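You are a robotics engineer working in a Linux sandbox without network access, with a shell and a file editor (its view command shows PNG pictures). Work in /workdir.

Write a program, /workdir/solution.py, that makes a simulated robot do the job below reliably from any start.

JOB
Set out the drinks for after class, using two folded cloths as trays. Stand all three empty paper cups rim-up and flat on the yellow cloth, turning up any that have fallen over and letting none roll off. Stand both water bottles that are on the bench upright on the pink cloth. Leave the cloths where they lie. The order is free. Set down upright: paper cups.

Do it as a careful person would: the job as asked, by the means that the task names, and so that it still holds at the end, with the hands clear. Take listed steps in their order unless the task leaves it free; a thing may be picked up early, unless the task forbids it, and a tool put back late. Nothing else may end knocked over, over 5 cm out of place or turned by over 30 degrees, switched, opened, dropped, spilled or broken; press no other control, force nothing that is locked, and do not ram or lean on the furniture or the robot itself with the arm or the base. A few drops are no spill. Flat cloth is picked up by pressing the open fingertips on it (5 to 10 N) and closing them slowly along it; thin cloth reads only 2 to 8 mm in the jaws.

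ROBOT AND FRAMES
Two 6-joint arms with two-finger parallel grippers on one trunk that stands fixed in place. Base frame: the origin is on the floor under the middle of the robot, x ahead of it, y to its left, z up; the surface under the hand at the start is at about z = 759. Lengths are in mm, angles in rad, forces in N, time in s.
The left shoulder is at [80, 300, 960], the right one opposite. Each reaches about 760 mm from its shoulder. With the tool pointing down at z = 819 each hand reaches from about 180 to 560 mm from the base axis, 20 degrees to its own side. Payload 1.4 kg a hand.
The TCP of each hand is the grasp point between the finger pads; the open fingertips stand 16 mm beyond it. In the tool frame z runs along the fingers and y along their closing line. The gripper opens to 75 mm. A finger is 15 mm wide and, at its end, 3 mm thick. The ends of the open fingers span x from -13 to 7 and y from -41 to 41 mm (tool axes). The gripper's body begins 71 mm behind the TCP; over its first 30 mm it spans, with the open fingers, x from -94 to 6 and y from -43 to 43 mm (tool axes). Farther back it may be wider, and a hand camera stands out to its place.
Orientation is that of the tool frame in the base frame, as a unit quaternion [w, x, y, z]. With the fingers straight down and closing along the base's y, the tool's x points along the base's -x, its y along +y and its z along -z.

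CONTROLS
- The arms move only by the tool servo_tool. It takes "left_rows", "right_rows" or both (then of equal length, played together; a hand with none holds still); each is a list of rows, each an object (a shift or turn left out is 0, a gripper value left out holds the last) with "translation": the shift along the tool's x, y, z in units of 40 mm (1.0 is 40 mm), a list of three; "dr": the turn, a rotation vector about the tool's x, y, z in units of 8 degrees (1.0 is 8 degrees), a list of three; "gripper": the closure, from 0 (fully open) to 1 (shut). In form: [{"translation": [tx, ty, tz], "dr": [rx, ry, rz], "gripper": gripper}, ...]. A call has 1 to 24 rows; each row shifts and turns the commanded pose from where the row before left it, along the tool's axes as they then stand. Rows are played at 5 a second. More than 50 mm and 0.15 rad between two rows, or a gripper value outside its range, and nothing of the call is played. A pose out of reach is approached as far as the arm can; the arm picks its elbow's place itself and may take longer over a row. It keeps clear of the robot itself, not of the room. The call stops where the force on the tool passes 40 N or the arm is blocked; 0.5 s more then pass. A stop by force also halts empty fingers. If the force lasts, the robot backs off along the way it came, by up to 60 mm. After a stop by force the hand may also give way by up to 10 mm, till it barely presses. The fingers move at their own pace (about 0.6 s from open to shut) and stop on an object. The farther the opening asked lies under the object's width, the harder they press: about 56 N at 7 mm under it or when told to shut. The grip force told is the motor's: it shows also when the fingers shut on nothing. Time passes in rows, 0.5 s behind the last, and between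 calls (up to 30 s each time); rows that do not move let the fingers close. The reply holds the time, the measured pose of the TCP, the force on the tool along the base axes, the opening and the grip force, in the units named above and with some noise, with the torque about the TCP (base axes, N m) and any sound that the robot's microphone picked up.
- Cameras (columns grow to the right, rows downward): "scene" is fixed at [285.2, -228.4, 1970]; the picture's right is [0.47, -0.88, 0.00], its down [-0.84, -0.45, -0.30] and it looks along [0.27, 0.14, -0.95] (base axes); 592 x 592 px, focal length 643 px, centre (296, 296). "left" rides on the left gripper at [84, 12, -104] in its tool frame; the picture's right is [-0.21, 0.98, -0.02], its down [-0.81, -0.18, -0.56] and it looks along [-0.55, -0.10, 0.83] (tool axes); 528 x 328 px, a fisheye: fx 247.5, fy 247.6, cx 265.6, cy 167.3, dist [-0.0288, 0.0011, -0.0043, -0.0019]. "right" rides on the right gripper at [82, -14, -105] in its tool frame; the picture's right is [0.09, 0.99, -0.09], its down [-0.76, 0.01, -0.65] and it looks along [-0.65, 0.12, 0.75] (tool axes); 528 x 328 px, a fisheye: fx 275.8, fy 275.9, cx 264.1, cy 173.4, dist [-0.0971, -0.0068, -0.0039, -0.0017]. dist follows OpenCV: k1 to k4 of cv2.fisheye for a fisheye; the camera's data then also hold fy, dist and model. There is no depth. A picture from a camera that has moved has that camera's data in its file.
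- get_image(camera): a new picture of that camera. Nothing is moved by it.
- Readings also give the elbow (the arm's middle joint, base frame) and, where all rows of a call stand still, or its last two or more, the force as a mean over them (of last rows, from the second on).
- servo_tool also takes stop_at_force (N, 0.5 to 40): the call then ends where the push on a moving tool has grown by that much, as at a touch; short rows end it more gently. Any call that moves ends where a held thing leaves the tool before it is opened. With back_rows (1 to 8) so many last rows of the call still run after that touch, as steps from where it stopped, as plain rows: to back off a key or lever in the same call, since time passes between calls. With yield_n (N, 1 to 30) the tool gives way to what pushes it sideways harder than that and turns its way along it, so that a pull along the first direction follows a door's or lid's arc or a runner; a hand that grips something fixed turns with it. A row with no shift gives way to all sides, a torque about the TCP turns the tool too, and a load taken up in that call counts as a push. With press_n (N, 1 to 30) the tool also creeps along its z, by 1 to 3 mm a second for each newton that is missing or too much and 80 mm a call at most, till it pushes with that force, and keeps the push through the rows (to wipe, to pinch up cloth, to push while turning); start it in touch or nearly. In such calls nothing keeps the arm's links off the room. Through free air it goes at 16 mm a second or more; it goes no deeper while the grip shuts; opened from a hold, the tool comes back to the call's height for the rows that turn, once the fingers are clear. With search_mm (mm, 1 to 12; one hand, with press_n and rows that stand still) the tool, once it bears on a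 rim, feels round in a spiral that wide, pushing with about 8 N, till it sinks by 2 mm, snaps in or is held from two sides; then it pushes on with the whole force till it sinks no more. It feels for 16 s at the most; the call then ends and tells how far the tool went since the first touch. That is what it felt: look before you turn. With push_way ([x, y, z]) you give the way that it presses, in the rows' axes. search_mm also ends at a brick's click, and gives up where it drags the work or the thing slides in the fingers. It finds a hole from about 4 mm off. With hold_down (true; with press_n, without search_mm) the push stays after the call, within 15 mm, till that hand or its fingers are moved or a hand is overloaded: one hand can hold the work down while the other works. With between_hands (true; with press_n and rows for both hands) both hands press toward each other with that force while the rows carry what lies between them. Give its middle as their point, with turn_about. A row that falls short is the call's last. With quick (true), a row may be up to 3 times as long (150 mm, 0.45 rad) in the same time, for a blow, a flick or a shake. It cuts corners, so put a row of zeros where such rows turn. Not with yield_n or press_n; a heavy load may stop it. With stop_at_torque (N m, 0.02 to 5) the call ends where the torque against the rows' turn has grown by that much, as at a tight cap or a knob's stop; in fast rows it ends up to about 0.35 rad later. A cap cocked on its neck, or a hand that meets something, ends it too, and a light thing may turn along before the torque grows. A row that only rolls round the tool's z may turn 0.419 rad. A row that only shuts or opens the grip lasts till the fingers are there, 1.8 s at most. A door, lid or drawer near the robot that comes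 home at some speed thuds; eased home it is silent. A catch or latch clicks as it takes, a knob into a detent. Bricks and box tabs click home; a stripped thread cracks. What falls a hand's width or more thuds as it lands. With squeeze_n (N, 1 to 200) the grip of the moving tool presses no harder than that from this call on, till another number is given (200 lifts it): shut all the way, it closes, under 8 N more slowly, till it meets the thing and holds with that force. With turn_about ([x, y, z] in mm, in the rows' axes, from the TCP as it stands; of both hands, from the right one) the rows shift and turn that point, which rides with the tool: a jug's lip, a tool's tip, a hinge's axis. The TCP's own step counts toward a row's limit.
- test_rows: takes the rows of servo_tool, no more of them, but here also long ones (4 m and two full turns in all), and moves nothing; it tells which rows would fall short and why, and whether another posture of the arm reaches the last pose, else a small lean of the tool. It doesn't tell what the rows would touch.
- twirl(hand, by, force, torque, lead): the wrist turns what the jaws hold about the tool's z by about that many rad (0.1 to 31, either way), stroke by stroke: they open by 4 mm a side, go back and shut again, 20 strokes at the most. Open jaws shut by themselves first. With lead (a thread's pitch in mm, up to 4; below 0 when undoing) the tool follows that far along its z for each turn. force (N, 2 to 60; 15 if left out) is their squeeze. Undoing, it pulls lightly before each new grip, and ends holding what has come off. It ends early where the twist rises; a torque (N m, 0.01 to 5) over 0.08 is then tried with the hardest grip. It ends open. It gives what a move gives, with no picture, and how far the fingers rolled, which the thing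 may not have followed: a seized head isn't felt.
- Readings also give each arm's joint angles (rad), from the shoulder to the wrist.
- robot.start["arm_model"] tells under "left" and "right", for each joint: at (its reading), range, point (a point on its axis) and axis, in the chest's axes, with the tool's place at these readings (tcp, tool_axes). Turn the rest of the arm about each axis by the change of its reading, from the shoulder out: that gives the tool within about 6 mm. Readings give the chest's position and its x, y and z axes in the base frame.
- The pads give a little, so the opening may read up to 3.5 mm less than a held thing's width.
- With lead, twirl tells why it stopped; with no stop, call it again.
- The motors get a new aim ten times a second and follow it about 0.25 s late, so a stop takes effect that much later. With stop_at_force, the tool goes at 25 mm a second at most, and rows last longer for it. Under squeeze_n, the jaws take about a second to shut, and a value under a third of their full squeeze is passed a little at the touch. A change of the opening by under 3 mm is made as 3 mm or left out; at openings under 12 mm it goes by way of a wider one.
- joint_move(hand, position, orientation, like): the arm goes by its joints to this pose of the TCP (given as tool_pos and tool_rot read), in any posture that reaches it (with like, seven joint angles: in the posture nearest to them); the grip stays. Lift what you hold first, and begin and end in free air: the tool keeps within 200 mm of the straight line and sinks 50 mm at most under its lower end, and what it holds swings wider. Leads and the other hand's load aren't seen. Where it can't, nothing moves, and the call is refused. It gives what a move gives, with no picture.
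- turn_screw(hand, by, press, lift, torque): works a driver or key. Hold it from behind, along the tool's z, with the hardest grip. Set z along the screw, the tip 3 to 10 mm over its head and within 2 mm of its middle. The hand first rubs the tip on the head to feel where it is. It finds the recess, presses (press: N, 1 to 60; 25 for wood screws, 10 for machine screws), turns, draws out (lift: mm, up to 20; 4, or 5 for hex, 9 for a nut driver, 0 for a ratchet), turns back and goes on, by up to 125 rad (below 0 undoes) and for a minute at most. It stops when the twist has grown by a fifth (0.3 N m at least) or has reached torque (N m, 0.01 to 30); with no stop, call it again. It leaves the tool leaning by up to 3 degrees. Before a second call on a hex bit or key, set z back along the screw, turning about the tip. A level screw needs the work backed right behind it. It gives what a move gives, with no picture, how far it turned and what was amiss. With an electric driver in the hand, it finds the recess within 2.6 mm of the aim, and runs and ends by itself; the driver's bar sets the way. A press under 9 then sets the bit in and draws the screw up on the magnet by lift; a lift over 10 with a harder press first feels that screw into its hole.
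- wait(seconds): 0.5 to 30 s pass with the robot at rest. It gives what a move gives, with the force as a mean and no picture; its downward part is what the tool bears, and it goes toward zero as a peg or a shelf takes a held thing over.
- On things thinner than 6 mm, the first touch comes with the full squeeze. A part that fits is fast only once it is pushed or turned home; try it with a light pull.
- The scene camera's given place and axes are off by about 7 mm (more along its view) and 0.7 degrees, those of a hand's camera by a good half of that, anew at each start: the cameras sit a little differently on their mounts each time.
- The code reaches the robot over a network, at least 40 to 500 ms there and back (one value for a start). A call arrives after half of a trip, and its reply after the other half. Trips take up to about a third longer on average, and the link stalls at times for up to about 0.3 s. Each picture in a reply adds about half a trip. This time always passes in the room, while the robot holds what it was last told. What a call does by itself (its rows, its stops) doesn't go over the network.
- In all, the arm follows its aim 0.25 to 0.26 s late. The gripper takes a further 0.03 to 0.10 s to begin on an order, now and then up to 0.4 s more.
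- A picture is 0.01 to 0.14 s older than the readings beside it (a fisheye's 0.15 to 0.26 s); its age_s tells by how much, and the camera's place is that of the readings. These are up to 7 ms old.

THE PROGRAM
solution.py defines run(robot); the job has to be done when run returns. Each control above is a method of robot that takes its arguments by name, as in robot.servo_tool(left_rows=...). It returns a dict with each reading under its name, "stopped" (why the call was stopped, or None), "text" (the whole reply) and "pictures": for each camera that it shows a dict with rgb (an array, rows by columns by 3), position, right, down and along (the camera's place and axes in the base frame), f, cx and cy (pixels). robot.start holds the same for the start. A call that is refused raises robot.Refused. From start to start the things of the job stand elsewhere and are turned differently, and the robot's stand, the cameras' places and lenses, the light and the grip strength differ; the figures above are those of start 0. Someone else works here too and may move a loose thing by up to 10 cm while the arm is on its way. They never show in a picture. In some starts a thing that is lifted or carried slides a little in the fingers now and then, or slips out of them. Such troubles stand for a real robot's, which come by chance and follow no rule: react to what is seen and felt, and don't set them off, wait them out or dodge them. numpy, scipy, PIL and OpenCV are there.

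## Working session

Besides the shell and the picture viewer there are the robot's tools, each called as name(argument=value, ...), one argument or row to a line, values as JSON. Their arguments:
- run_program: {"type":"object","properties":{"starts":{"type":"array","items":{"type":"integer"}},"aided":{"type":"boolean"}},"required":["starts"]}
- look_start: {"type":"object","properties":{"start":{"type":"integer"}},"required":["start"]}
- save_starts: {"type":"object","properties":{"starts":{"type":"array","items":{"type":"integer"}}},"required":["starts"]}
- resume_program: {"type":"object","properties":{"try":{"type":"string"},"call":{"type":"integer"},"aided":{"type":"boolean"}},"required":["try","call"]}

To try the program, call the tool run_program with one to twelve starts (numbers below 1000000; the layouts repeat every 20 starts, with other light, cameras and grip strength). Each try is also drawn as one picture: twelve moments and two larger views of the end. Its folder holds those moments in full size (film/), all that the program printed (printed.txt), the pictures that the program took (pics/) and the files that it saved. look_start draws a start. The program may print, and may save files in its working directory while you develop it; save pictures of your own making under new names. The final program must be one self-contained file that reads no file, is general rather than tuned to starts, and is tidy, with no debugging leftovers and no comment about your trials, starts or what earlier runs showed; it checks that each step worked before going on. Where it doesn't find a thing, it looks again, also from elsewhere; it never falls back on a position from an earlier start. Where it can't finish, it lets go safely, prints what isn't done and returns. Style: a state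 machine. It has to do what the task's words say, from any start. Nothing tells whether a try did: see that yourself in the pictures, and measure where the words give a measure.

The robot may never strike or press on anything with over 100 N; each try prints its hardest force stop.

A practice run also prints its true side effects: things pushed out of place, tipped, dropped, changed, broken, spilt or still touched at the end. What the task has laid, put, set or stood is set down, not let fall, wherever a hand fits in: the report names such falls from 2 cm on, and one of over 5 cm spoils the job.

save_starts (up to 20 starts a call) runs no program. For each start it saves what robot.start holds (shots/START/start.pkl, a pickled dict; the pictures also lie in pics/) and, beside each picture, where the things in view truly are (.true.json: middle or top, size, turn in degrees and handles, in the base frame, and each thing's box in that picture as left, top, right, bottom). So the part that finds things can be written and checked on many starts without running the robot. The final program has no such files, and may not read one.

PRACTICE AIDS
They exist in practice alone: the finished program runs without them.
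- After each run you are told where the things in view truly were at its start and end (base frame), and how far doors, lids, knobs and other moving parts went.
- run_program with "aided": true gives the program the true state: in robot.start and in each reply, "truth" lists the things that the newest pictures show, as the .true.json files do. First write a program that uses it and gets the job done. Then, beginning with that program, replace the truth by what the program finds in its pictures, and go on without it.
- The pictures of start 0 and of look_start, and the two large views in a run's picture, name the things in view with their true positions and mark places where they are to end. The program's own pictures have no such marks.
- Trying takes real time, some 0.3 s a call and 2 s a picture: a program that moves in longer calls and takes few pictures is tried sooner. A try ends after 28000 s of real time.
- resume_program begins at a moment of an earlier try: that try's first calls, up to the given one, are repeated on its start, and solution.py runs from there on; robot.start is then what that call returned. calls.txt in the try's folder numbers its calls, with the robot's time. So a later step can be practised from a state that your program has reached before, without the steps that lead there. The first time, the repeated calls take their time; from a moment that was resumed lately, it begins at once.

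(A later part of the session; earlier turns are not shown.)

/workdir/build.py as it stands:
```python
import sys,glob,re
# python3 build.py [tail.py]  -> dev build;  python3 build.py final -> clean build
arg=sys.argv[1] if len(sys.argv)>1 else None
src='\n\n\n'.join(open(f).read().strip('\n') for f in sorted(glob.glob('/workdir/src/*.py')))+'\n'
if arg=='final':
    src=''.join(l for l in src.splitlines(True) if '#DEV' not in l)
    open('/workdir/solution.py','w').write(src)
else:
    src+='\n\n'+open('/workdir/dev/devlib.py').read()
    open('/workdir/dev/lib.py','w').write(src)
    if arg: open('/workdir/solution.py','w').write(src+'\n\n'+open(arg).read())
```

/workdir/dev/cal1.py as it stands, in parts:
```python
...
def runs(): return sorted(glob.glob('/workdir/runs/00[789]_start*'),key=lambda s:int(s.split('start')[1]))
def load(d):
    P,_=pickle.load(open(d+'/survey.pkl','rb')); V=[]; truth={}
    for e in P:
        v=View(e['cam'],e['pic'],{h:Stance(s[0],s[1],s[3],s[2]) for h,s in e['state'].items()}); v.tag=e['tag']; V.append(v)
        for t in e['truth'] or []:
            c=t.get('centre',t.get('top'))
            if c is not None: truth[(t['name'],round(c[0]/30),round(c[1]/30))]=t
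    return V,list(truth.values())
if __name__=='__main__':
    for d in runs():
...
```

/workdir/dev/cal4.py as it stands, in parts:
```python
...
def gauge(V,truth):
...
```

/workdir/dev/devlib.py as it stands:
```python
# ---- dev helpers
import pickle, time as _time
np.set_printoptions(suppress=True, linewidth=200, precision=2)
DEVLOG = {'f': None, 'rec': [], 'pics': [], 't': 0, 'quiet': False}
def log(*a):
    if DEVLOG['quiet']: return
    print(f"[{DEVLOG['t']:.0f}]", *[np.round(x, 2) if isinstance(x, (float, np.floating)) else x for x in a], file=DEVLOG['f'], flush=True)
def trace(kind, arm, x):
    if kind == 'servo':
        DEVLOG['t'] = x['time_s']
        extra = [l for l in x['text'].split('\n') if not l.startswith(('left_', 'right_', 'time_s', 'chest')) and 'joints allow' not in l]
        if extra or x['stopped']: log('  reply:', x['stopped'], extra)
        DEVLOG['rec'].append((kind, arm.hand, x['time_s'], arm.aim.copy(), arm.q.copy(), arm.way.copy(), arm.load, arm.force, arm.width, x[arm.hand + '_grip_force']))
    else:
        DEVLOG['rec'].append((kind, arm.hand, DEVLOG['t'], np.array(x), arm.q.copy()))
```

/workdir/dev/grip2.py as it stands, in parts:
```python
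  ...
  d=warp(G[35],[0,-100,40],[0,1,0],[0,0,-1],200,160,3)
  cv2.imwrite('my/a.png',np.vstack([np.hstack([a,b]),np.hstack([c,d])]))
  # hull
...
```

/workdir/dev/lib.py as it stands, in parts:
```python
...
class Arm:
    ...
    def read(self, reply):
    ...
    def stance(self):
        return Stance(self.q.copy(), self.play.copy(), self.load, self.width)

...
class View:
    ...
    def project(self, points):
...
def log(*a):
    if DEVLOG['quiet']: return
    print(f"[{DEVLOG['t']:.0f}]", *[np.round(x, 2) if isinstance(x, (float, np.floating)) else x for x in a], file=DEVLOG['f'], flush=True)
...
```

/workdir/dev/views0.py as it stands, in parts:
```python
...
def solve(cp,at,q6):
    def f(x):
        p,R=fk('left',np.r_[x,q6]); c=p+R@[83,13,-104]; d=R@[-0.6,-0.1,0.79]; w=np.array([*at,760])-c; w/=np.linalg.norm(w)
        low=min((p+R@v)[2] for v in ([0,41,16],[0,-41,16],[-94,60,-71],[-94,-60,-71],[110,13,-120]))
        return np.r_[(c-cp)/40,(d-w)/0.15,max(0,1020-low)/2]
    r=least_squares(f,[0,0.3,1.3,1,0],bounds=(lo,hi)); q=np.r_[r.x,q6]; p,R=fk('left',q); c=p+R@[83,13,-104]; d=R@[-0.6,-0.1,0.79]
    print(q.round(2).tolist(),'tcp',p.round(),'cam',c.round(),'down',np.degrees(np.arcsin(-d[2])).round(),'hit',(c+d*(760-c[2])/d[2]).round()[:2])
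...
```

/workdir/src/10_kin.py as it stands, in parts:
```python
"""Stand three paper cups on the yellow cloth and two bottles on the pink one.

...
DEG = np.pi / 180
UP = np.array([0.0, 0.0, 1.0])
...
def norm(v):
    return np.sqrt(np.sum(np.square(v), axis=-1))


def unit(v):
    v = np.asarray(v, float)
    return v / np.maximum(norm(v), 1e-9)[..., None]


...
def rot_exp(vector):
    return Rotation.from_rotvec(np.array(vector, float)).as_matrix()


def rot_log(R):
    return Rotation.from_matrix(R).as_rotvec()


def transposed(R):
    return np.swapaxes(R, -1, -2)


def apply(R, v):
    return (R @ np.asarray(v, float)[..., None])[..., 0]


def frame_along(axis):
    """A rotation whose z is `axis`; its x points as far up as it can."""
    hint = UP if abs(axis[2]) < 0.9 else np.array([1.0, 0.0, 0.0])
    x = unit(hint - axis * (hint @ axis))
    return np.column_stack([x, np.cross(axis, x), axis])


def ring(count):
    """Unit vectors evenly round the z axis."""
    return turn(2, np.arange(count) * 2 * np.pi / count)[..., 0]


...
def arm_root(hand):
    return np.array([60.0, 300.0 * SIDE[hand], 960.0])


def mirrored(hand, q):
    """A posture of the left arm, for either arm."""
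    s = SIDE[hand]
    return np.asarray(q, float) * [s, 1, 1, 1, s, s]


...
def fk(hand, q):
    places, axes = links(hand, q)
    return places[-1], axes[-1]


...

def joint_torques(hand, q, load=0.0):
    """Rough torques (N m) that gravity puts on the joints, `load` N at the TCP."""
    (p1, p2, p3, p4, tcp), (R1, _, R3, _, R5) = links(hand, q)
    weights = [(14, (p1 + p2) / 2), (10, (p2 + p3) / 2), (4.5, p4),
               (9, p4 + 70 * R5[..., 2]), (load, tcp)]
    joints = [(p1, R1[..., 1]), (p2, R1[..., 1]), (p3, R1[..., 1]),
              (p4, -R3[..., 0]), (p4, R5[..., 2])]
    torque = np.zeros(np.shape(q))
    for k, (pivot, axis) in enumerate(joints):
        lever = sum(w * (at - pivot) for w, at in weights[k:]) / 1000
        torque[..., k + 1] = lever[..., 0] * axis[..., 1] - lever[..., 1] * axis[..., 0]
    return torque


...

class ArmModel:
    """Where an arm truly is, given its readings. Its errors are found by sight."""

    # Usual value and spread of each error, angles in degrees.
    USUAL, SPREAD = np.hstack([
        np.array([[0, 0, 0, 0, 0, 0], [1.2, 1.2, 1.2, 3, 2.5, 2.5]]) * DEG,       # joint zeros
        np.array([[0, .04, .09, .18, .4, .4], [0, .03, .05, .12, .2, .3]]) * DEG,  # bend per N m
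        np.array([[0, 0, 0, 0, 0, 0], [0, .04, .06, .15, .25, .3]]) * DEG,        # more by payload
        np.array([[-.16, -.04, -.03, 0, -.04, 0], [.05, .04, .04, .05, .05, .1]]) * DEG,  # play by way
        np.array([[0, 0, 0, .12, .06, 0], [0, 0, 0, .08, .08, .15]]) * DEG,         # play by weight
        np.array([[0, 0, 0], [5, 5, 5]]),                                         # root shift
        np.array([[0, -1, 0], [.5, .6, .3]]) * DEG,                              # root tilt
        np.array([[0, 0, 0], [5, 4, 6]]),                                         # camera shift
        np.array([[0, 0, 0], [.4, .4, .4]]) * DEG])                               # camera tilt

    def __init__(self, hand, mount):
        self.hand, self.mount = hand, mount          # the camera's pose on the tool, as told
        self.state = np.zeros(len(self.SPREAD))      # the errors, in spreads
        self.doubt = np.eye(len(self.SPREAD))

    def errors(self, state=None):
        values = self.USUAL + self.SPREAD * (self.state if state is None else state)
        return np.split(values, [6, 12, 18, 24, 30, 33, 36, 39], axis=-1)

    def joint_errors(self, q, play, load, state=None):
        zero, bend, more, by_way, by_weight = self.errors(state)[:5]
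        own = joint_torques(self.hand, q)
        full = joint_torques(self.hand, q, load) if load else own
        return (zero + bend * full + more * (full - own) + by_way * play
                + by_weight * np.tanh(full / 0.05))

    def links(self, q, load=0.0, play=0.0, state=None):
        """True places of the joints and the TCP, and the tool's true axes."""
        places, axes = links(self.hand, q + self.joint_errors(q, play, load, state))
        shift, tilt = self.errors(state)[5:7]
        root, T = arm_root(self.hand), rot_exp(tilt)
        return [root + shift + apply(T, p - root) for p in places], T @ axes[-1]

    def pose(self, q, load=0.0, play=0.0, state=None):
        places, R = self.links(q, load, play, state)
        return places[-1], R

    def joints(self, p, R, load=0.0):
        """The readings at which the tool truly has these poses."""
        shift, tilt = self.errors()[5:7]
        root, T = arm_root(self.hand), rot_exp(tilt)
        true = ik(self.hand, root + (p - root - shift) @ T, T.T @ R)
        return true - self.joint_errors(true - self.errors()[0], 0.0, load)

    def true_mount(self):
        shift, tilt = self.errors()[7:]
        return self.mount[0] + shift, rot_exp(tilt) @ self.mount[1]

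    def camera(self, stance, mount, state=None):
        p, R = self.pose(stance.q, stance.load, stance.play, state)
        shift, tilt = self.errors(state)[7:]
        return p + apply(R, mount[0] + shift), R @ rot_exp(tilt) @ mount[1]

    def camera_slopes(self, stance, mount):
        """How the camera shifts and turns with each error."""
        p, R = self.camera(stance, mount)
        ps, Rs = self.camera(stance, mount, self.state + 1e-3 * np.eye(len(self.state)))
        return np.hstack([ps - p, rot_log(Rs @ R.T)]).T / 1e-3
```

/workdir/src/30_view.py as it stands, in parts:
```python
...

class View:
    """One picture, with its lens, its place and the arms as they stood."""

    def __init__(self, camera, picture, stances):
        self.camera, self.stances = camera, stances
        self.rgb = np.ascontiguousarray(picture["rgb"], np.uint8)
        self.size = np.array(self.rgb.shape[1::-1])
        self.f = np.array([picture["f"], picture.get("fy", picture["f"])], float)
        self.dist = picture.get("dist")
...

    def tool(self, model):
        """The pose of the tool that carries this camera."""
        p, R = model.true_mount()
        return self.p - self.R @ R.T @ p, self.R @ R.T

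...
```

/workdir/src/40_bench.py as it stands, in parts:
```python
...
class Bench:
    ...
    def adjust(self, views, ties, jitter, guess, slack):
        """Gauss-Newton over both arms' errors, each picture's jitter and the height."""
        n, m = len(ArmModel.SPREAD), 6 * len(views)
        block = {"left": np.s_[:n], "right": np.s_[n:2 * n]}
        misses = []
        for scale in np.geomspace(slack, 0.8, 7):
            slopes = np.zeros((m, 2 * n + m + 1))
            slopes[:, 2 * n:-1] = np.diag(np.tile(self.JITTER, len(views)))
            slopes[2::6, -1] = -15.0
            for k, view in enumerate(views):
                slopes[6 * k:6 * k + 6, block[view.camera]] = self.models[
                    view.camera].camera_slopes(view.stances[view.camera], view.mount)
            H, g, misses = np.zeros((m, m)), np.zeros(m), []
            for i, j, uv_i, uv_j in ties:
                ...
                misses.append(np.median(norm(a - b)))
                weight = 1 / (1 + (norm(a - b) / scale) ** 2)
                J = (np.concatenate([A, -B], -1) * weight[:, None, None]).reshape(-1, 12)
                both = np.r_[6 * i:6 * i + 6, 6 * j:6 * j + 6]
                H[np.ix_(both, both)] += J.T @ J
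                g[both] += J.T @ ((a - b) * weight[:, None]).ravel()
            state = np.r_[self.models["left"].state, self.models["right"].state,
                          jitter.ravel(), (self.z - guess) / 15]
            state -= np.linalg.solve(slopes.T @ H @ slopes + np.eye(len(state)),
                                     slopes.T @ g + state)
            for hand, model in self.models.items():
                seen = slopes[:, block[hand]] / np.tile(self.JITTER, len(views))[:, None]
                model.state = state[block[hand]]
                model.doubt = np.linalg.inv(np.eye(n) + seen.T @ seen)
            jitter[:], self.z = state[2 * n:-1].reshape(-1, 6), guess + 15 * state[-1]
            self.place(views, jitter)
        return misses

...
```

```bash
cd /workdir && python3 - <<'E'
s=open('src/10_kin.py').read()
s=s.replace('''def joint_torques(''','''def jacobian(hand, q):
    """Shift (m) and turn of the tool per turn of each joint."""
    (p1, p2, p3, p4, tcp), (R1, _, R3, _, R5) = links(hand, q)
    across = R1[..., 1]
    axes = np.stack([UP + 0 * tcp, across, across, across, -R3[..., 0], R5[..., 2]], -2)
    levers = np.stack([tcp - p for p in (arm_root(hand), p1, p2, p3, p4, p4)], -2)
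    return transposed(np.concatenate([np.cross(axes, levers / 1000), axes], -1))


def joint_torques(''')
a=s.index('class ArmModel')
s=s[:a]+'''class ArmModel:
    """Where an arm truly is, given its readings. Its errors are found by sight.

    The joints have wrong zeros, bend and play. The readings make up for the
    TCP's shift by a rigid trim, which fades as the arm nears full stretch.
    """

    # Usual value and spread of each error.
    USUAL, SPREAD = np.hstack([
        np.array([[0, 0, 0, 0, 0, 0], [1.2, 1.2, 1.2, 3, 2.5, 3]]) * DEG,             # zeros
        np.array([[0, .04, .09, .18, .4, .4], [0, .03, .05, .12, .2, .3]]) * DEG,     # bend per N m
        np.array([[0, 0, 0, 0, 0, 0], [0, .03, .05, .12, .2, .3]]) * DEG,             # of payload
        np.array([[-.16, -.04, -.03, 0, -.04, 0], [.05] * 5 + [.1]]) * DEG,           # play by way
        np.array([[0, 0, 0, .12, .06, 0], [0, 0, 0, .08, .08, .15]]) * DEG,           # by weight
        np.array([[0, 0, 0], [15, 15, 10]]),                                          # trim shift
        np.array([[0, -1, 0], [.5, .8, 1.3]]) * DEG,                                  # trim tilt
        np.array([[0, 0, 0], [5, 4, 6]]),                                             # camera shift
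        np.array([[0, 0, 0], [.4, .4, .4]]) * DEG])                                   # camera tilt
    TRIMMED_AT = [[0, 0.46, 1.62, 1.04, 0, 0], [-0.5, 0.6, 1.5, 1.0, 0, 0]]

    def __init__(self, hand, mount):
        self.hand, self.mount = hand, mount          # the camera's pose on the tool, as told
        self.state = np.zeros(len(self.SPREAD))      # the errors, in spreads
        self.doubt = np.eye(len(self.SPREAD))
        for q in mirrored(hand, self.TRIMMED_AT):
            p = self.pose(q)[0]
            slopes = (self.pose(q, state=self.nudged())[0] - p).T / 1e-3
            gain = self.doubt @ slopes.T @ np.linalg.inv(
                slopes @ self.doubt @ slopes.T + 3.5 ** 2 * np.eye(3))
            self.state += gain @ (fk(hand, q)[0] + 1.5 * UP - p)
            self.doubt -= gain @ slopes @ self.doubt
        self.belief = self.state.copy(), np.linalg.inv(self.doubt)

    def nudged(self):
        return self.state + 1e-3 * np.eye(len(self.state))

    def errors(self, state=None):
        values = self.USUAL + self.SPREAD * (self.state if state is None else state)
        return np.split(values, [6, 12, 18, 24, 30, 33, 36, 39], axis=-1)

    def joint_errors(self, q, load=0.0, play=0.0, state=None):
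        zero, bend, more, by_way, by_weight, shift, tilt, _, _ = self.errors(state)
        own = joint_torques(self.hand, q)
        full = joint_torques(self.hand, q, load) if load else own
        errors = (zero + bend * full + more * (full - own) + by_way * play
                  + by_weight * np.tanh(full / 0.05))
        moved = shift + np.cross(tilt, fk(self.hand, q + errors)[0] - arm_root(self.hand))
        twist = np.concatenate([moved / 1000, tilt + 0 * moved], -1)
        J = jacobian(self.hand, q)
        trim = np.linalg.solve(transposed(J) @ J + 1e-4 * np.eye(6),
                               transposed(J) @ twist[..., None])[..., 0]
        return errors + trim * 0.15 / np.maximum(np.abs(trim).max(-1, keepdims=True), 0.15)

    def links(self, q, load=0.0, play=0.0, state=None):
        """True places of the joints and the TCP, and the tool's true axes."""
        places, axes = links(self.hand, q + self.joint_errors(q, load, play, state))
        return places, axes[-1]

    def pose(self, q, load=0.0, play=0.0, state=None):
        places, R = self.links(q, load, play, state)
        return places[-1], R

    def readings(self, true, load=0.0):
        """What the joints read when they truly stand like this."""
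        q = np.array(true, float)
        for _ in range(8):
            q = true - self.joint_errors(q, load)
        return q

    def true_mount(self):
        shift, tilt = self.errors()[7:]
        return self.mount[0] + shift, rot_exp(tilt) @ self.mount[1]

    def camera(self, stance, mount, state=None):
        p, R = self.pose(stance.q, stance.load, stance.play, state)
        shift, tilt = self.errors(state)[7:]
        return p + apply(R, mount[0] + shift), R @ rot_exp(tilt) @ mount[1]

    def camera_slopes(self, stance, mount):
        """How the camera shifts and turns with each error."""
        p, R = self.camera(stance, mount)
        ps, Rs = self.camera(stance, mount, self.nudged())
        return np.hstack([ps - p, rot_log(Rs @ R.T)]).T / 1e-3
'''
open('src/10_kin.py','w').write(s)
s=open('src/40_bench.py').read()
s=s.replace('''            state -= np.linalg.solve(slopes.T @ H @ slopes + np.eye(len(state)),
                                     slopes.T @ g + state)''','''            state -= np.linalg.solve(slopes.T @ H @ slopes + trust,
                                     slopes.T @ g + trust @ (state - usual))''')
s=s.replace('''        misses = []
        for scale in np.geomspace(slack''','''        usual, trust, misses = np.zeros(2 * n + m + 1), np.eye(2 * n + m + 1), []
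        for hand, model in self.models.items():
            usual[block[hand]], trust[block[hand], block[hand]] = model.belief
        for scale in np.geomspace(slack''')
s=s.replace("np.linalg.inv(np.eye(n) + seen.T @ seen)","np.linalg.inv(model.belief[1] + seen.T @ seen)")
open('src/40_bench.py','w').write(s)
E
python3 build.py && python3 dev/cal1.py | grep -v scene; python3 - <<'E'
import sys; sys.path.insert(0,'/workdir/dev')
from cal4 import *
for d in runs():
    M,B,V,truth=pickle.load(open(d+'/cal.pkl','rb')); print(d[-8:],[(c-X).round(1) for c,X in gauge(V,truth)])
E
```

```text
007_start0 8.4s 1.0 z 761.5 [758.0] jit 1.5
[0]    locate left 79 0.15 [0.04 1.03 0.96] [0.   0.04 0.14]
[0]    locate left 72 0.13 [ 0.17  0.43 -0.25] [-0.04 -0.01 -0.01]
[0]    locate left 67 0.13 [ 0.09 -1.02  0.29] [-0.04  0.03 -0.15]
[0]    locate left 49 0.11 [0.18 0.17 0.55] [ 0.   -0.05  0.02]
[0]    locate left 120 0.15 [ 0.26 -0.46 -0.09] [ 0.02 -0.04 -0.12]
[0]    locate left 120 0.12 [-0.36  0.12 -0.57] [-0.02  0.05  0.1 ]
[0]    locate left 120 0.13 [ 0.07 -0.3   0.44] [-0.01  0.03  0.03]
[0]    locate left 120 0.13 [ 0.13  0.08 -0.34] [0.04 0.01 0.01]
[0]    locate left 112 0.12 [-0.4  -0.12  1.03] [ 0.09 -0.06  0.03]
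[0]    locate left 113 0.14 [-0.3   0.17 -0.2 ] [-0.01  0.03  0.06]
008_start1 8.1s 1.0 z 763.7 [761.0] jit 1.8
008_start2 8.3s 1.0 z 759.5 [756.0] jit 1.3
009_start3 8.3s 1.0 z 771.6 [769.0] jit 1.2
008_start4 8.1s 1.0 z 770.0 [768.0] jit 1.9
008_start5 8.0s 1.0 z 755.4 [753.0] jit 1.4
008_start6 8.9s 1.0 z 763.3 [760.0] jit 3.4
008_start7 9.0s 1.0 z 762.2 [759.0] jit 4.1
008_start8 8.5s 1.0 z 762.0 [758.0] jit 1.4
008_start9 8.1s 1.0 z 756.0 [753.0] jit 1.4
009_start10 8.2s 1.0 z 771.9 [770.0] jit 1.6
008_start11 8.3s 1.0 z 753.5 [751.0] jit 2.0
009_start12 8.4s 1.0 z 761.0 [757.0] jit 1.3
008_start13 8.9s 1.0 z 771.9 [769.0] jit 1.6
008_start14 9.2s 1.0 z 757.2 [755.0] jit 1.5
008_start15 9.1s 1.0 z 762.2 [759.0] jit 2.2
009_start16 9.0s 1.0 z 765.1 [763.0] jit 2.0
009_start17 8.7s 1.0 z 760.9 [757.0] jit 1.7
009_start19 8.1s 1.0 z 770.4 [767.0] jit 1.6
007_start38 8.1s 1.0 z 763.3 [761.0] jit 1.4
[0]    locate left 51 0.14 [-0.7  -0.32  0.02] [-0.01  0.1  -0.  ]
[0]    locate left 42 0.14 [ 0.61 -0.68  0.25] [ 0.03 -0.07 -0.03]
[0]    locate left 43 0.17 [-0.2   0.17 -0.01] [-0.01  0.09  0.04]
[0]    locate left 31 0.12 [ 0.21 -0.33  0.06] [ 0.05 -0.03 -0.03]
[0]    locate left 85 0.16 [ 0.05 -0.76  0.17] [ 0.04 -0.02 -0.04]
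[0]    locate left 65 0.13 [-0.67  0.11 -0.23] [0.   0.07 0.12]
[0]    locate left 55 0.13 [-0.04  0.18  0.51] [-0.08 -0.06  0.07]
[0]    locate left 42 0.15 [-0.04  0.22  0.07] [ 0.01 -0.02  0.06]
[0]    locate left 85 0.14 [ 0.04 -0.06 -0.08] [ 0.07  0.02 -0.06]
[0]    locate left 84 0.12 [ 0.24 -0.43 -0.49] [ 0.08  0.01 -0.07]
7_start0 [array([ 2.2,  1.6, -0.8]), array([0.4, 0.8, 0.5])]
8_start1 [array([-0.1, -0.3,  1. ]), array([-0.1, -0.4,  0.8])]
8_start2 [array([-0.8, -1. ,  2.2]), array([-0.2, -0.2, -0.9])]
9_start3 [array([0.5, 0.4, 1.1]), array([0.2, 3. , 0.6])]
8_start4 [array([-0.5,  3.3,  1.2]), array([-1.8,  3.8,  2.1])]
8_start5 [array([-1.7, -1.1,  3.5]), array([-0. , -1.5,  1.3])]
8_start6 [array([0.2, 1.7, 1.2]), array([0.4, 0.3, 1.4])]
8_start7 [array([ 8.5,  1.5, -4.7]), array([-2.5,  0.8,  1.1])]
8_start8 [array([-0.2, -1.4, -1. ]), array([-0.2, -0.1, -1. ])]
8_start9 [array([-0.7,  1.6,  1.1]), array([-0.5,  1.8,  0.7])]
_start10 [array([ 0.1, -2.8,  0.7]), array([-1.3, -2.5,  2.3])]
_start11 [array([ 1. , -2.3, -0.5]), array([0.9, 0.4, 0.6])]
_start12 [array([ 0.2,  1. , -1.5]), array([ 1.3,  0.8, -1.5])]
_start13 [array([-0.2,  0.9,  1.4]), array([-1.1,  1.9,  0. ])]
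_start14 [array([-1. ,  2.2,  1.4]), array([0.8, 1.5, 1.2])]
_start15 [array([0.8, 2.5, 2. ]), array([-0.6,  3.3,  4.2])]
_start16 [array([0.6, 1.1, 1.1]), array([0.4, 2.9, 1. ])]
_start17 [array([-1.5,  0.2,  1.4]), array([-1.5,  1.8, -0.3])]
_start19 [array([ 0.6, -1.7,  0.7]), array([ 1.1, -1. , -0. ])]
_start38 [array([4.4, 2.2, 4.3]), array([2.2, 2.3, 2.6])]
```

```bash
cd /workdir && sed -i 's/fk(hand, q)\[0\] + 1.5 \* UP - p/fk(hand, q)[0] - 1.5 * UP - p/; s/\[0, 0, 0, .08, .08, .15\]/[0, 0, 0, .12, .12, .15]/' src/10_kin.py && python3 build.py && python3 dev/cal1.py >/dev/null
cat > dev/col1.py <<'E'
import sys; sys.path.insert(0,'/workdir/dev')
from cal1 import *
S=[]
def samp(v,P,N=None):
    uv=v.project(P); ok=(uv>1).all(1)&(uv<v.size-2).all(1)
    if N is not None: ok&=(unit(v.p-P)*N).sum(1)>0.45
    u=uv[ok].round().astype(int); u=u[v.clear[u[:,1],u[:,0]]>0]; return v.rgb[u[:,1],u[:,0]].astype(float)
for d in runs():
    M,B,V,truth=pickle.load(open(d+'/cal.pkl','rb')); ref={}
    for v in V:
        if v.tag in(10,'near'): continue
        g=np.array([[x,y,B.z] for x in range(330,800,15) for y in range(-500,500,15)]); b=samp(v,g); v.b=np.median(b,0); ref.setdefault(v.camera,[]).append(v.b)
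    print(d[-7:],*[(np.median(r,0).round(),np.round([np.min(np.mean(r,1)),np.max(np.mean(r,1))])) for c,r in ref.items()]) if len(S)<2500 else 0
    for v in V:
        if v.tag in(10,'near'): continue
        def add(k,P,N=None):
            if v.camera!='scene' and norm(P.mean(0)-v.p)>520: return
            c=samp(v,P,N)
            if len(c)>=3: S.append((k,np.median(c,0),np.median(ref[v.camera],0),v.b))
        add('bench',g)
        for t in truth:
            c=np.array(t.get('centre',[0,0,0]))
            if t['name']=='paper cup':
                h=t['size'][2]; R=t['size'][0]/2; a=(t['yaw']+90)*DEG; ti=t['tilt']*DEG
                if 2<t['tilt']<70: continue
                ax=np.array([np.cos(a)*np.sin(ti),np.sin(a)*np.sin(ti),np.cos(ti)]); F=frame_along(ax); rg=ring(24)@F.T
                for k,f in(('white',.9),('kraft',.69),('kraft',.32),('band',.5)): add(k,c+ax*h*(f-.5)+rg*(R-2-(1-f)*h*.13),rg)
            if 'cloth' in t['name']: add('cloth',c+[0,0,9]+ring(16)*45)
            if t['name']=='lid': add('cap',c+ring(8)*5)
            if t['name']=='chalk block': add('chalk',c+ring(8)*5)
pickle.dump(S,open('my/col.pkl','wb'))
im=np.full((800,1600,3),255,np.uint8); col=dict(bench=(0,0,0),white=(150,150,150),kraft=(0,120,255),band=(0,0,200),cloth=(200,0,200),cap=(255,0,0),chalk=(0,200,0))
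for t in range(-10,11,2):
    cv2.line(im,(400+t*35,0),(400+t*35,800),(220,220,220));cv2.line(im,(0,400-t*35),(800,400-t*35),(220,220,220)); cv2.putText(im,'%.1f'%(t/10),(400+t*35,790),0,.4,0);cv2.putText(im,'%.1f'%(t/10),(2,400-t*35),0,.4,0)
    cv2.line(im,(1200+t*25,0),(1200+t*25,800),(220,220,220)); cv2.putText(im,'%.1f'%(t/10),(1200+t*25,790),0,.4,0)
for t in range(0,256,25): cv2.line(im,(820,780-3*t),(1600,780-3*t),(220,220,220)); cv2.putText(im,str(t),(820,780-3*t),0,.4,0)
for k,c,r,b in S:
    l=np.log((c+3)/(r+3)); cv2.circle(im,(int(400+350*(l[0]-l[1])),int(400-350*(l[1]-l[2]))),1,col[k],-1); cv2.circle(im,(int(1200+250*(l[0]-l[2])),int(780-3*c.mean()*55/b.mean())),1,col[k],-1)
cv2.imwrite('my/a.png',im)
E
python3 dev/col1.py
```

```text
_start0 (array([68., 69., 80.]), array([58., 88.])) (array([54., 53., 57.]), array([50., 74.])) (array([53., 58., 61.]), array([57., 57.]))
_start1 (array([64., 70., 83.]), array([63., 82.])) (array([66., 68., 82.]), array([64., 85.])) (array([78., 84., 91.]), array([84., 84.]))
_start2 (array([55., 64., 69.]), array([56., 75.])) (array([68., 73., 85.]), array([57., 84.])) (array([74., 77., 83.]), array([78., 78.]))
_start3 (array([62., 62., 64.]), array([54., 72.])) (array([66., 68., 72.]), array([63., 86.])) (array([60., 65., 70.]), array([65., 65.]))
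_start4 (array([57., 64., 71.]), array([57., 78.])) (array([66., 66., 69.]), array([61., 92.])) (array([58., 65., 72.]), array([65., 65.]))
_start5 (array([77., 83., 94.]), array([73., 95.])) (array([81., 86., 88.]), array([70., 94.])) (array([80., 84., 90.]), array([85., 85.]))
_start6 (array([59., 62., 66.]), array([50., 75.])) (array([57., 58., 70.]), array([50., 78.])) (array([55., 57., 70.]), array([61., 61.]))
_start7 (array([70., 70., 80.]), array([66., 84.])) (array([84., 92., 98.]), array([ 71., 117.])) (array([68., 78., 86.]), array([77., 77.]))
_start8 (array([64., 70., 76.]), array([57., 81.])) (array([72., 78., 84.]), array([63., 87.])) (array([71., 74., 82.]), array([76., 76.]))
_start9 (array([70., 72., 89.]), array([67., 94.])) (array([60., 64., 74.]), array([57., 83.])) (array([54., 58., 66.]), array([59., 59.]))
start10 (array([73., 72., 70.]), array([59., 83.])) (array([80., 76., 84.]), array([70., 97.])) (array([59., 62., 63.]), array([61., 61.]))
start11 (array([73., 70., 75.]), array([56., 92.])) (array([74., 70., 78.]), array([68., 95.])) (array([76., 76., 70.]), array([74., 74.]))
start12 (array([76., 76., 81.]), array([59., 93.])) (array([70., 69., 80.]), array([63., 96.])) (array([62., 64., 71.]), array([66., 66.]))
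start13 (array([59., 72., 76.]), array([60., 88.])) (array([59., 68., 74.]), array([58., 78.])) (array([80., 85., 89.]), array([85., 85.]))
start14 (array([64., 71., 76.]), array([60., 81.])) (array([73., 79., 82.]), array([71., 92.])) (array([61., 72., 81.]), array([71., 71.]))
start15 (array([75., 80., 92.]), array([ 75., 100.])) (array([82., 92., 94.]), array([ 72., 107.])) (array([66., 76., 83.]), array([75., 75.]))
```

View /workdir/my/a.png

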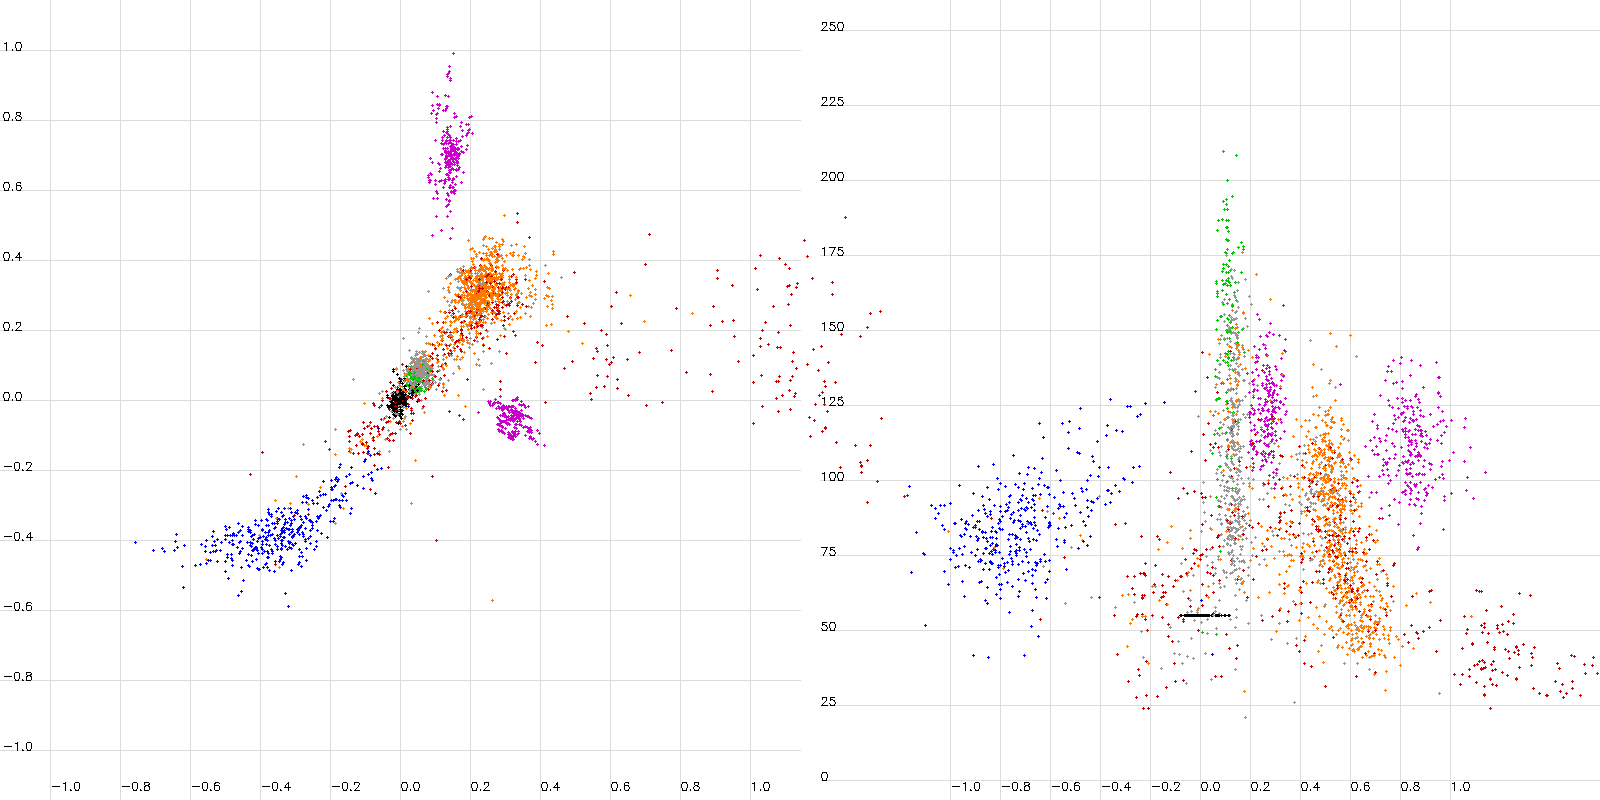

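```bash
cd /workdir && python3 - <<'E'
s=open('src/30_view.py').read()
s=s.replace('''class View:''','''HIDDEN, DARK, WHITE, KRAFT, BLUE, YELLOW, PINK, MOTLEY = range(8)


class View:''')
s=s.replace('''    def tool(self, model):''','''    def bench_colour(self, z):
        """The middling colour of the plain pixels that lie where the bench should be."""
        x, y = np.meshgrid(np.arange(300, 900, 12.0), np.arange(-600, 600, 12.0))
        uv = self.project(np.dstack([x, y, np.full(x.shape, z)]))
        plain = self.at(self.plain & self.clear, uv) > 0
        return np.median(self.at(self.rgb, uv)[plain], axis=0) if plain.sum() > 50 else None

    def classify(self, grey, z):
        """Name each pixel's colour, given what the grey bench looks like to this camera."""
        own = self.bench_colour(z)
        gain = 1.0 if own is None else np.clip(own.sum() / grey.sum(), 0.6, 1.3)
        self.tone = np.log((cv2.GaussianBlur(self.rgb.astype(np.float32), (0, 0), 0.8) + 3)
                           / (gain * grey + 3)).astype(np.float32)
        r, g, b = np.moveaxis(self.tone, 2, 0)
        red, green, warm, light = r - g, g - b, r - b, (r + g + b) / 3
        self.colours = np.select(
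            [self.clear == 0,
             (green > 0.36) & (red < 0.42 * green) & (red > -0.05) & (light > -0.3),
             (red > 0.18) & (red < 0.52) & (np.abs(green + 0.07) < 0.15) & (light > 0),
             (warm > 0.3) & (red > 0.42 * green) & (red < 1.5 * green + 0.05) & (light > -0.7),
             (red < -0.1) & (green < -0.17) & (light > -0.4),
             (np.abs(red - green) > 0.25) | (warm > 0.3),
             light > np.interp(warm, [0.03, 0.1], [0.55, 0.12])],
            [HIDDEN, YELLOW, PINK, KRAFT, BLUE, MOTLEY, WHITE], DARK).astype(np.uint8)

    def at(self, image, uv):
        """The nearest pixels of an image of this view; zero beyond its borders."""
        u, v = np.moveaxis(np.rint(uv).astype(int), -1, 0)
        inside = (u >= 0) & (v >= 0) & (u < self.size[0]) & (v < self.size[1])
        values = image[v * inside, u * inside]
        values[~inside] = 0
        return values

    def tool(self, model):''')
open('src/30_view.py','w').write(s)
s=open('dev/cal1.py').read()
s=s.replace("if __name__","""def ready(d):
    if isinstance(d,int): d=[x for x in runs() if x.endswith('start%d'%d)][0]
    M,B,V,truth=pickle.load(open(d+'/cal.pkl','rb')); V=[v for v in V if v.tag not in(10,'near')]
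    for c in ('left','right','scene'):
        U=[v for v in V if v.camera==c]; g=np.median([v.bench_colour(B.z) for v in U],0)
        for v in U: v.classify(g,B.z)
    return M,B,V,truth
PAL=np.array([[0,0,0],[70,70,70],[255,255,255],[60,140,220],[255,80,0],[0,255,255],[200,120,255],[0,0,200]],np.uint8)
def sheet(T,n,name='a'):
    T=list(T)+[T[0]*0]*(-len(T)%n); cv2.imwrite('/workdir/my/%s.png'%name,np.vstack([np.hstack(T[i:i+n]) for i in range(0,len(T),n)]))
if __name__""",1)
open('dev/cal1.py','w').write(s)
E
python3 build.py && python3 - <<'E'
import sys; sys.path.insert(0,'/workdir/dev')
from cal1 import *
T=[]
for s,c,t in((7,'right',3),(5,'left',4),(0,'left',4),(38,'right',3),(8,'right',4),(13,'left',9),(10,'right',9),(14,'left',3)):
    M,B,V,_=ready(s); v=[v for v in V if v.camera==c and v.tag==t][0]
    T+=[cv2.resize(x,None,fx=.75,fy=.75,interpolation=cv2.INTER_AREA) for x in (v.rgb[...,::-1],PAL[v.colours])]
sheet(T,4)
E
```

```text
(no output)
```

View /workdir/my/a.png

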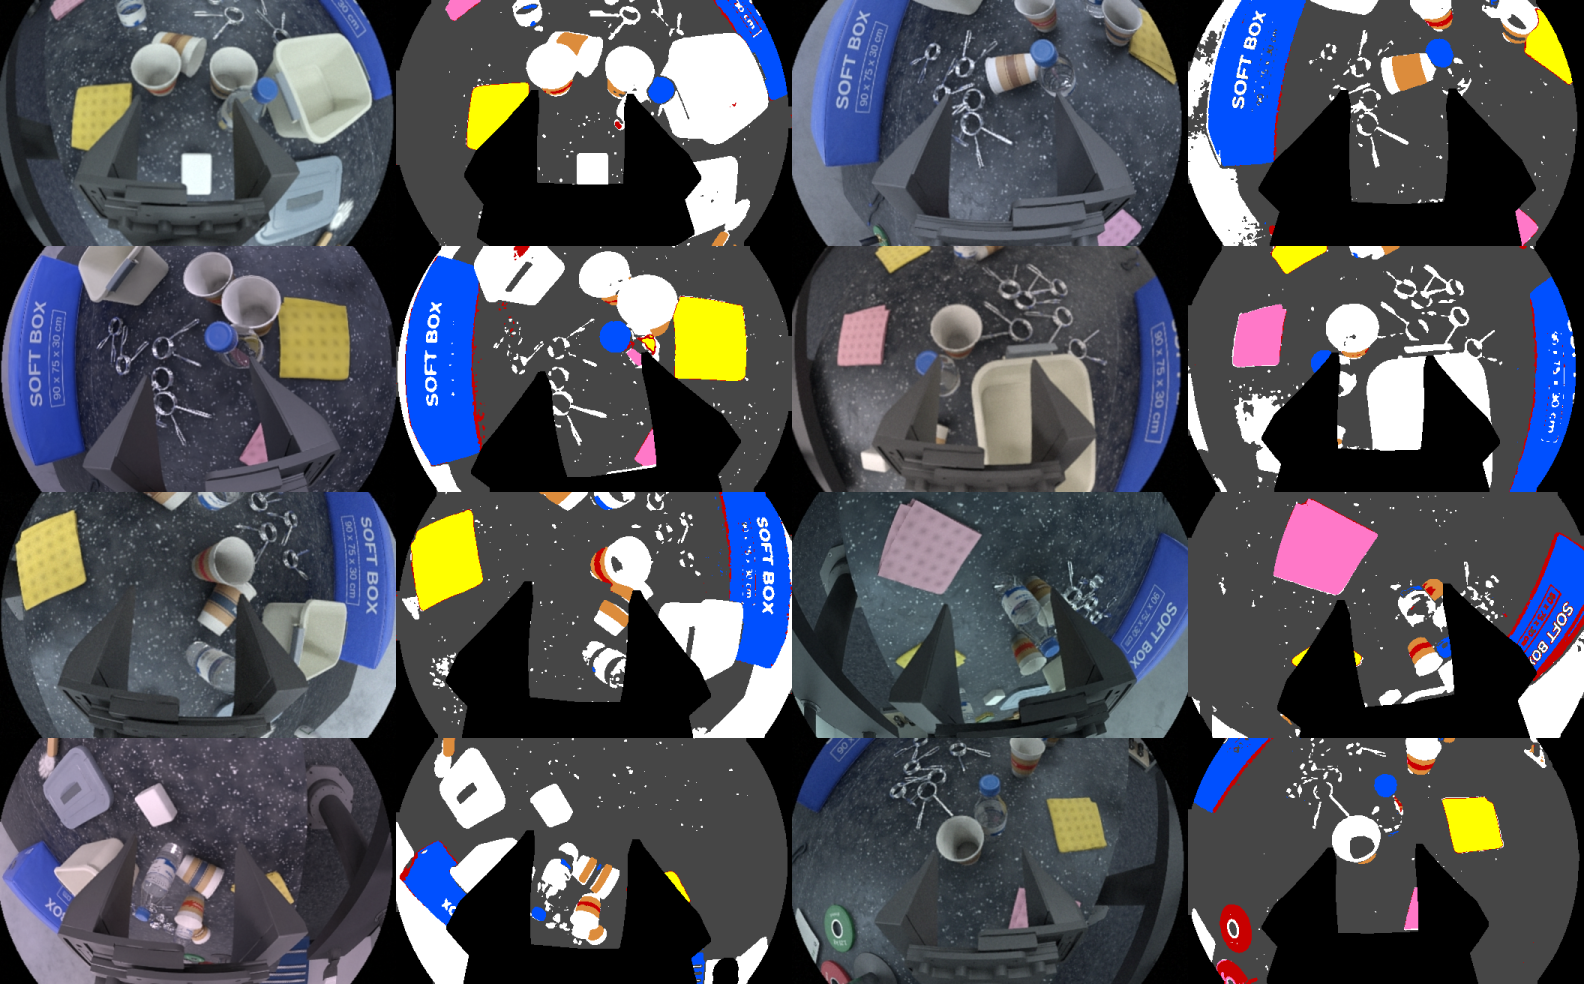

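```bash
cd /workdir && python3 - <<'E'
import sys; sys.path.insert(0,'/workdir/dev')
from cal4 import *
C=[];D=[];E=[]
for d in runs():
    M,B,V,truth=pickle.load(open(d+'/cal.pkl','rb'))
    V=[v for v in V if v.tag!=10 and v.camera!='scene']
    for c,X in gauge(V,truth):
        b=np.r_[X[:2],B.z]
        for v in V:
            P=b+np.linspace(0,213,8)[:,None]*UP
            if v.at(v.clear,v.project(P)).all():
                s=b+130*UP-v.p; C.append((norm(s)/norm(unit(s)[:2])**4,v,b,UP))
    for t in truth:
        if t['name']=='paper cup' and t['tilt']>70:
            a=(t['yaw']+90)*DEG; ax=np.array([np.cos(a)*.99,np.sin(a)*.99,.139]); c=np.array(t['centre']); b=c-ax*t['size'][2]/2
            for v in V:
                if v.at(v.clear,v.project(c+ring(8)*60)).all(): s=c-v.p; D.append((norm(s)/norm(np.cross(unit(s),ax))**12,v,b,ax))
        if 'cloth' in t['name']:
            c=np.array(t['corners'])
            for v in V:
                if v.at(v.clear,v.project(np.r_[c,(c+np.roll(c,1,0))/2])).all(): E.append((norm(c.mean(0)-v.p),v,c,B.z))
    C=sorted(C,key=lambda x:x[0])[:3];D=sorted(D,key=lambda x:x[0])[:2];E=sorted(E,key=lambda x:x[0])[:4]
T=[];k=3
for _,v,b,ax in C+D:
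    r=unit(np.cross(b-v.p,ax)); x,z=np.meshgrid(np.arange(-53*k,53*k)/k,225-np.arange(240*k)/k)
    im=cv2.remap(v.rgb[...,::-1],v.project(b+x[...,None]*r+z[...,None]*ax).astype(np.float32),None,cv2.INTER_CUBIC); im=(255*(im/255.)**.7).astype(np.uint8)
    for t in range(0,225,20):
        for xx in range(-50,51,10): cv2.circle(im,((xx+53)*k,(225-t)*k),1,(0,255,0),-1)
        cv2.putText(im,str(t),(0,(225-t)*k),0,.4,(0,0,255))
    cv2.putText(im,'%d %d'%(norm(np.cross(v.p-b,ax)),(v.p-b)@ax),(230,20),0,.5,(0,0,255)); T.append(im)
U=[]
for _,v,c,z in E:
    x,y=np.meshgrid(np.arange(-198,199)/2,np.arange(-198,199)/2); m=np.r_[c.mean(0)[:2],z+15]
    U.append(cv2.remap(v.rgb[...,::-1],v.project(m+x[...,None]*unit(c[1]-c[0])+y[...,None]*unit(c[1]-c[2])).astype(np.float32),None,cv2.INTER_CUBIC))
cv2.imwrite('my/a.png',np.vstack([np.hstack(T)[:,:1588],np.hstack(U)]))
E
```

```text
(no output)
```

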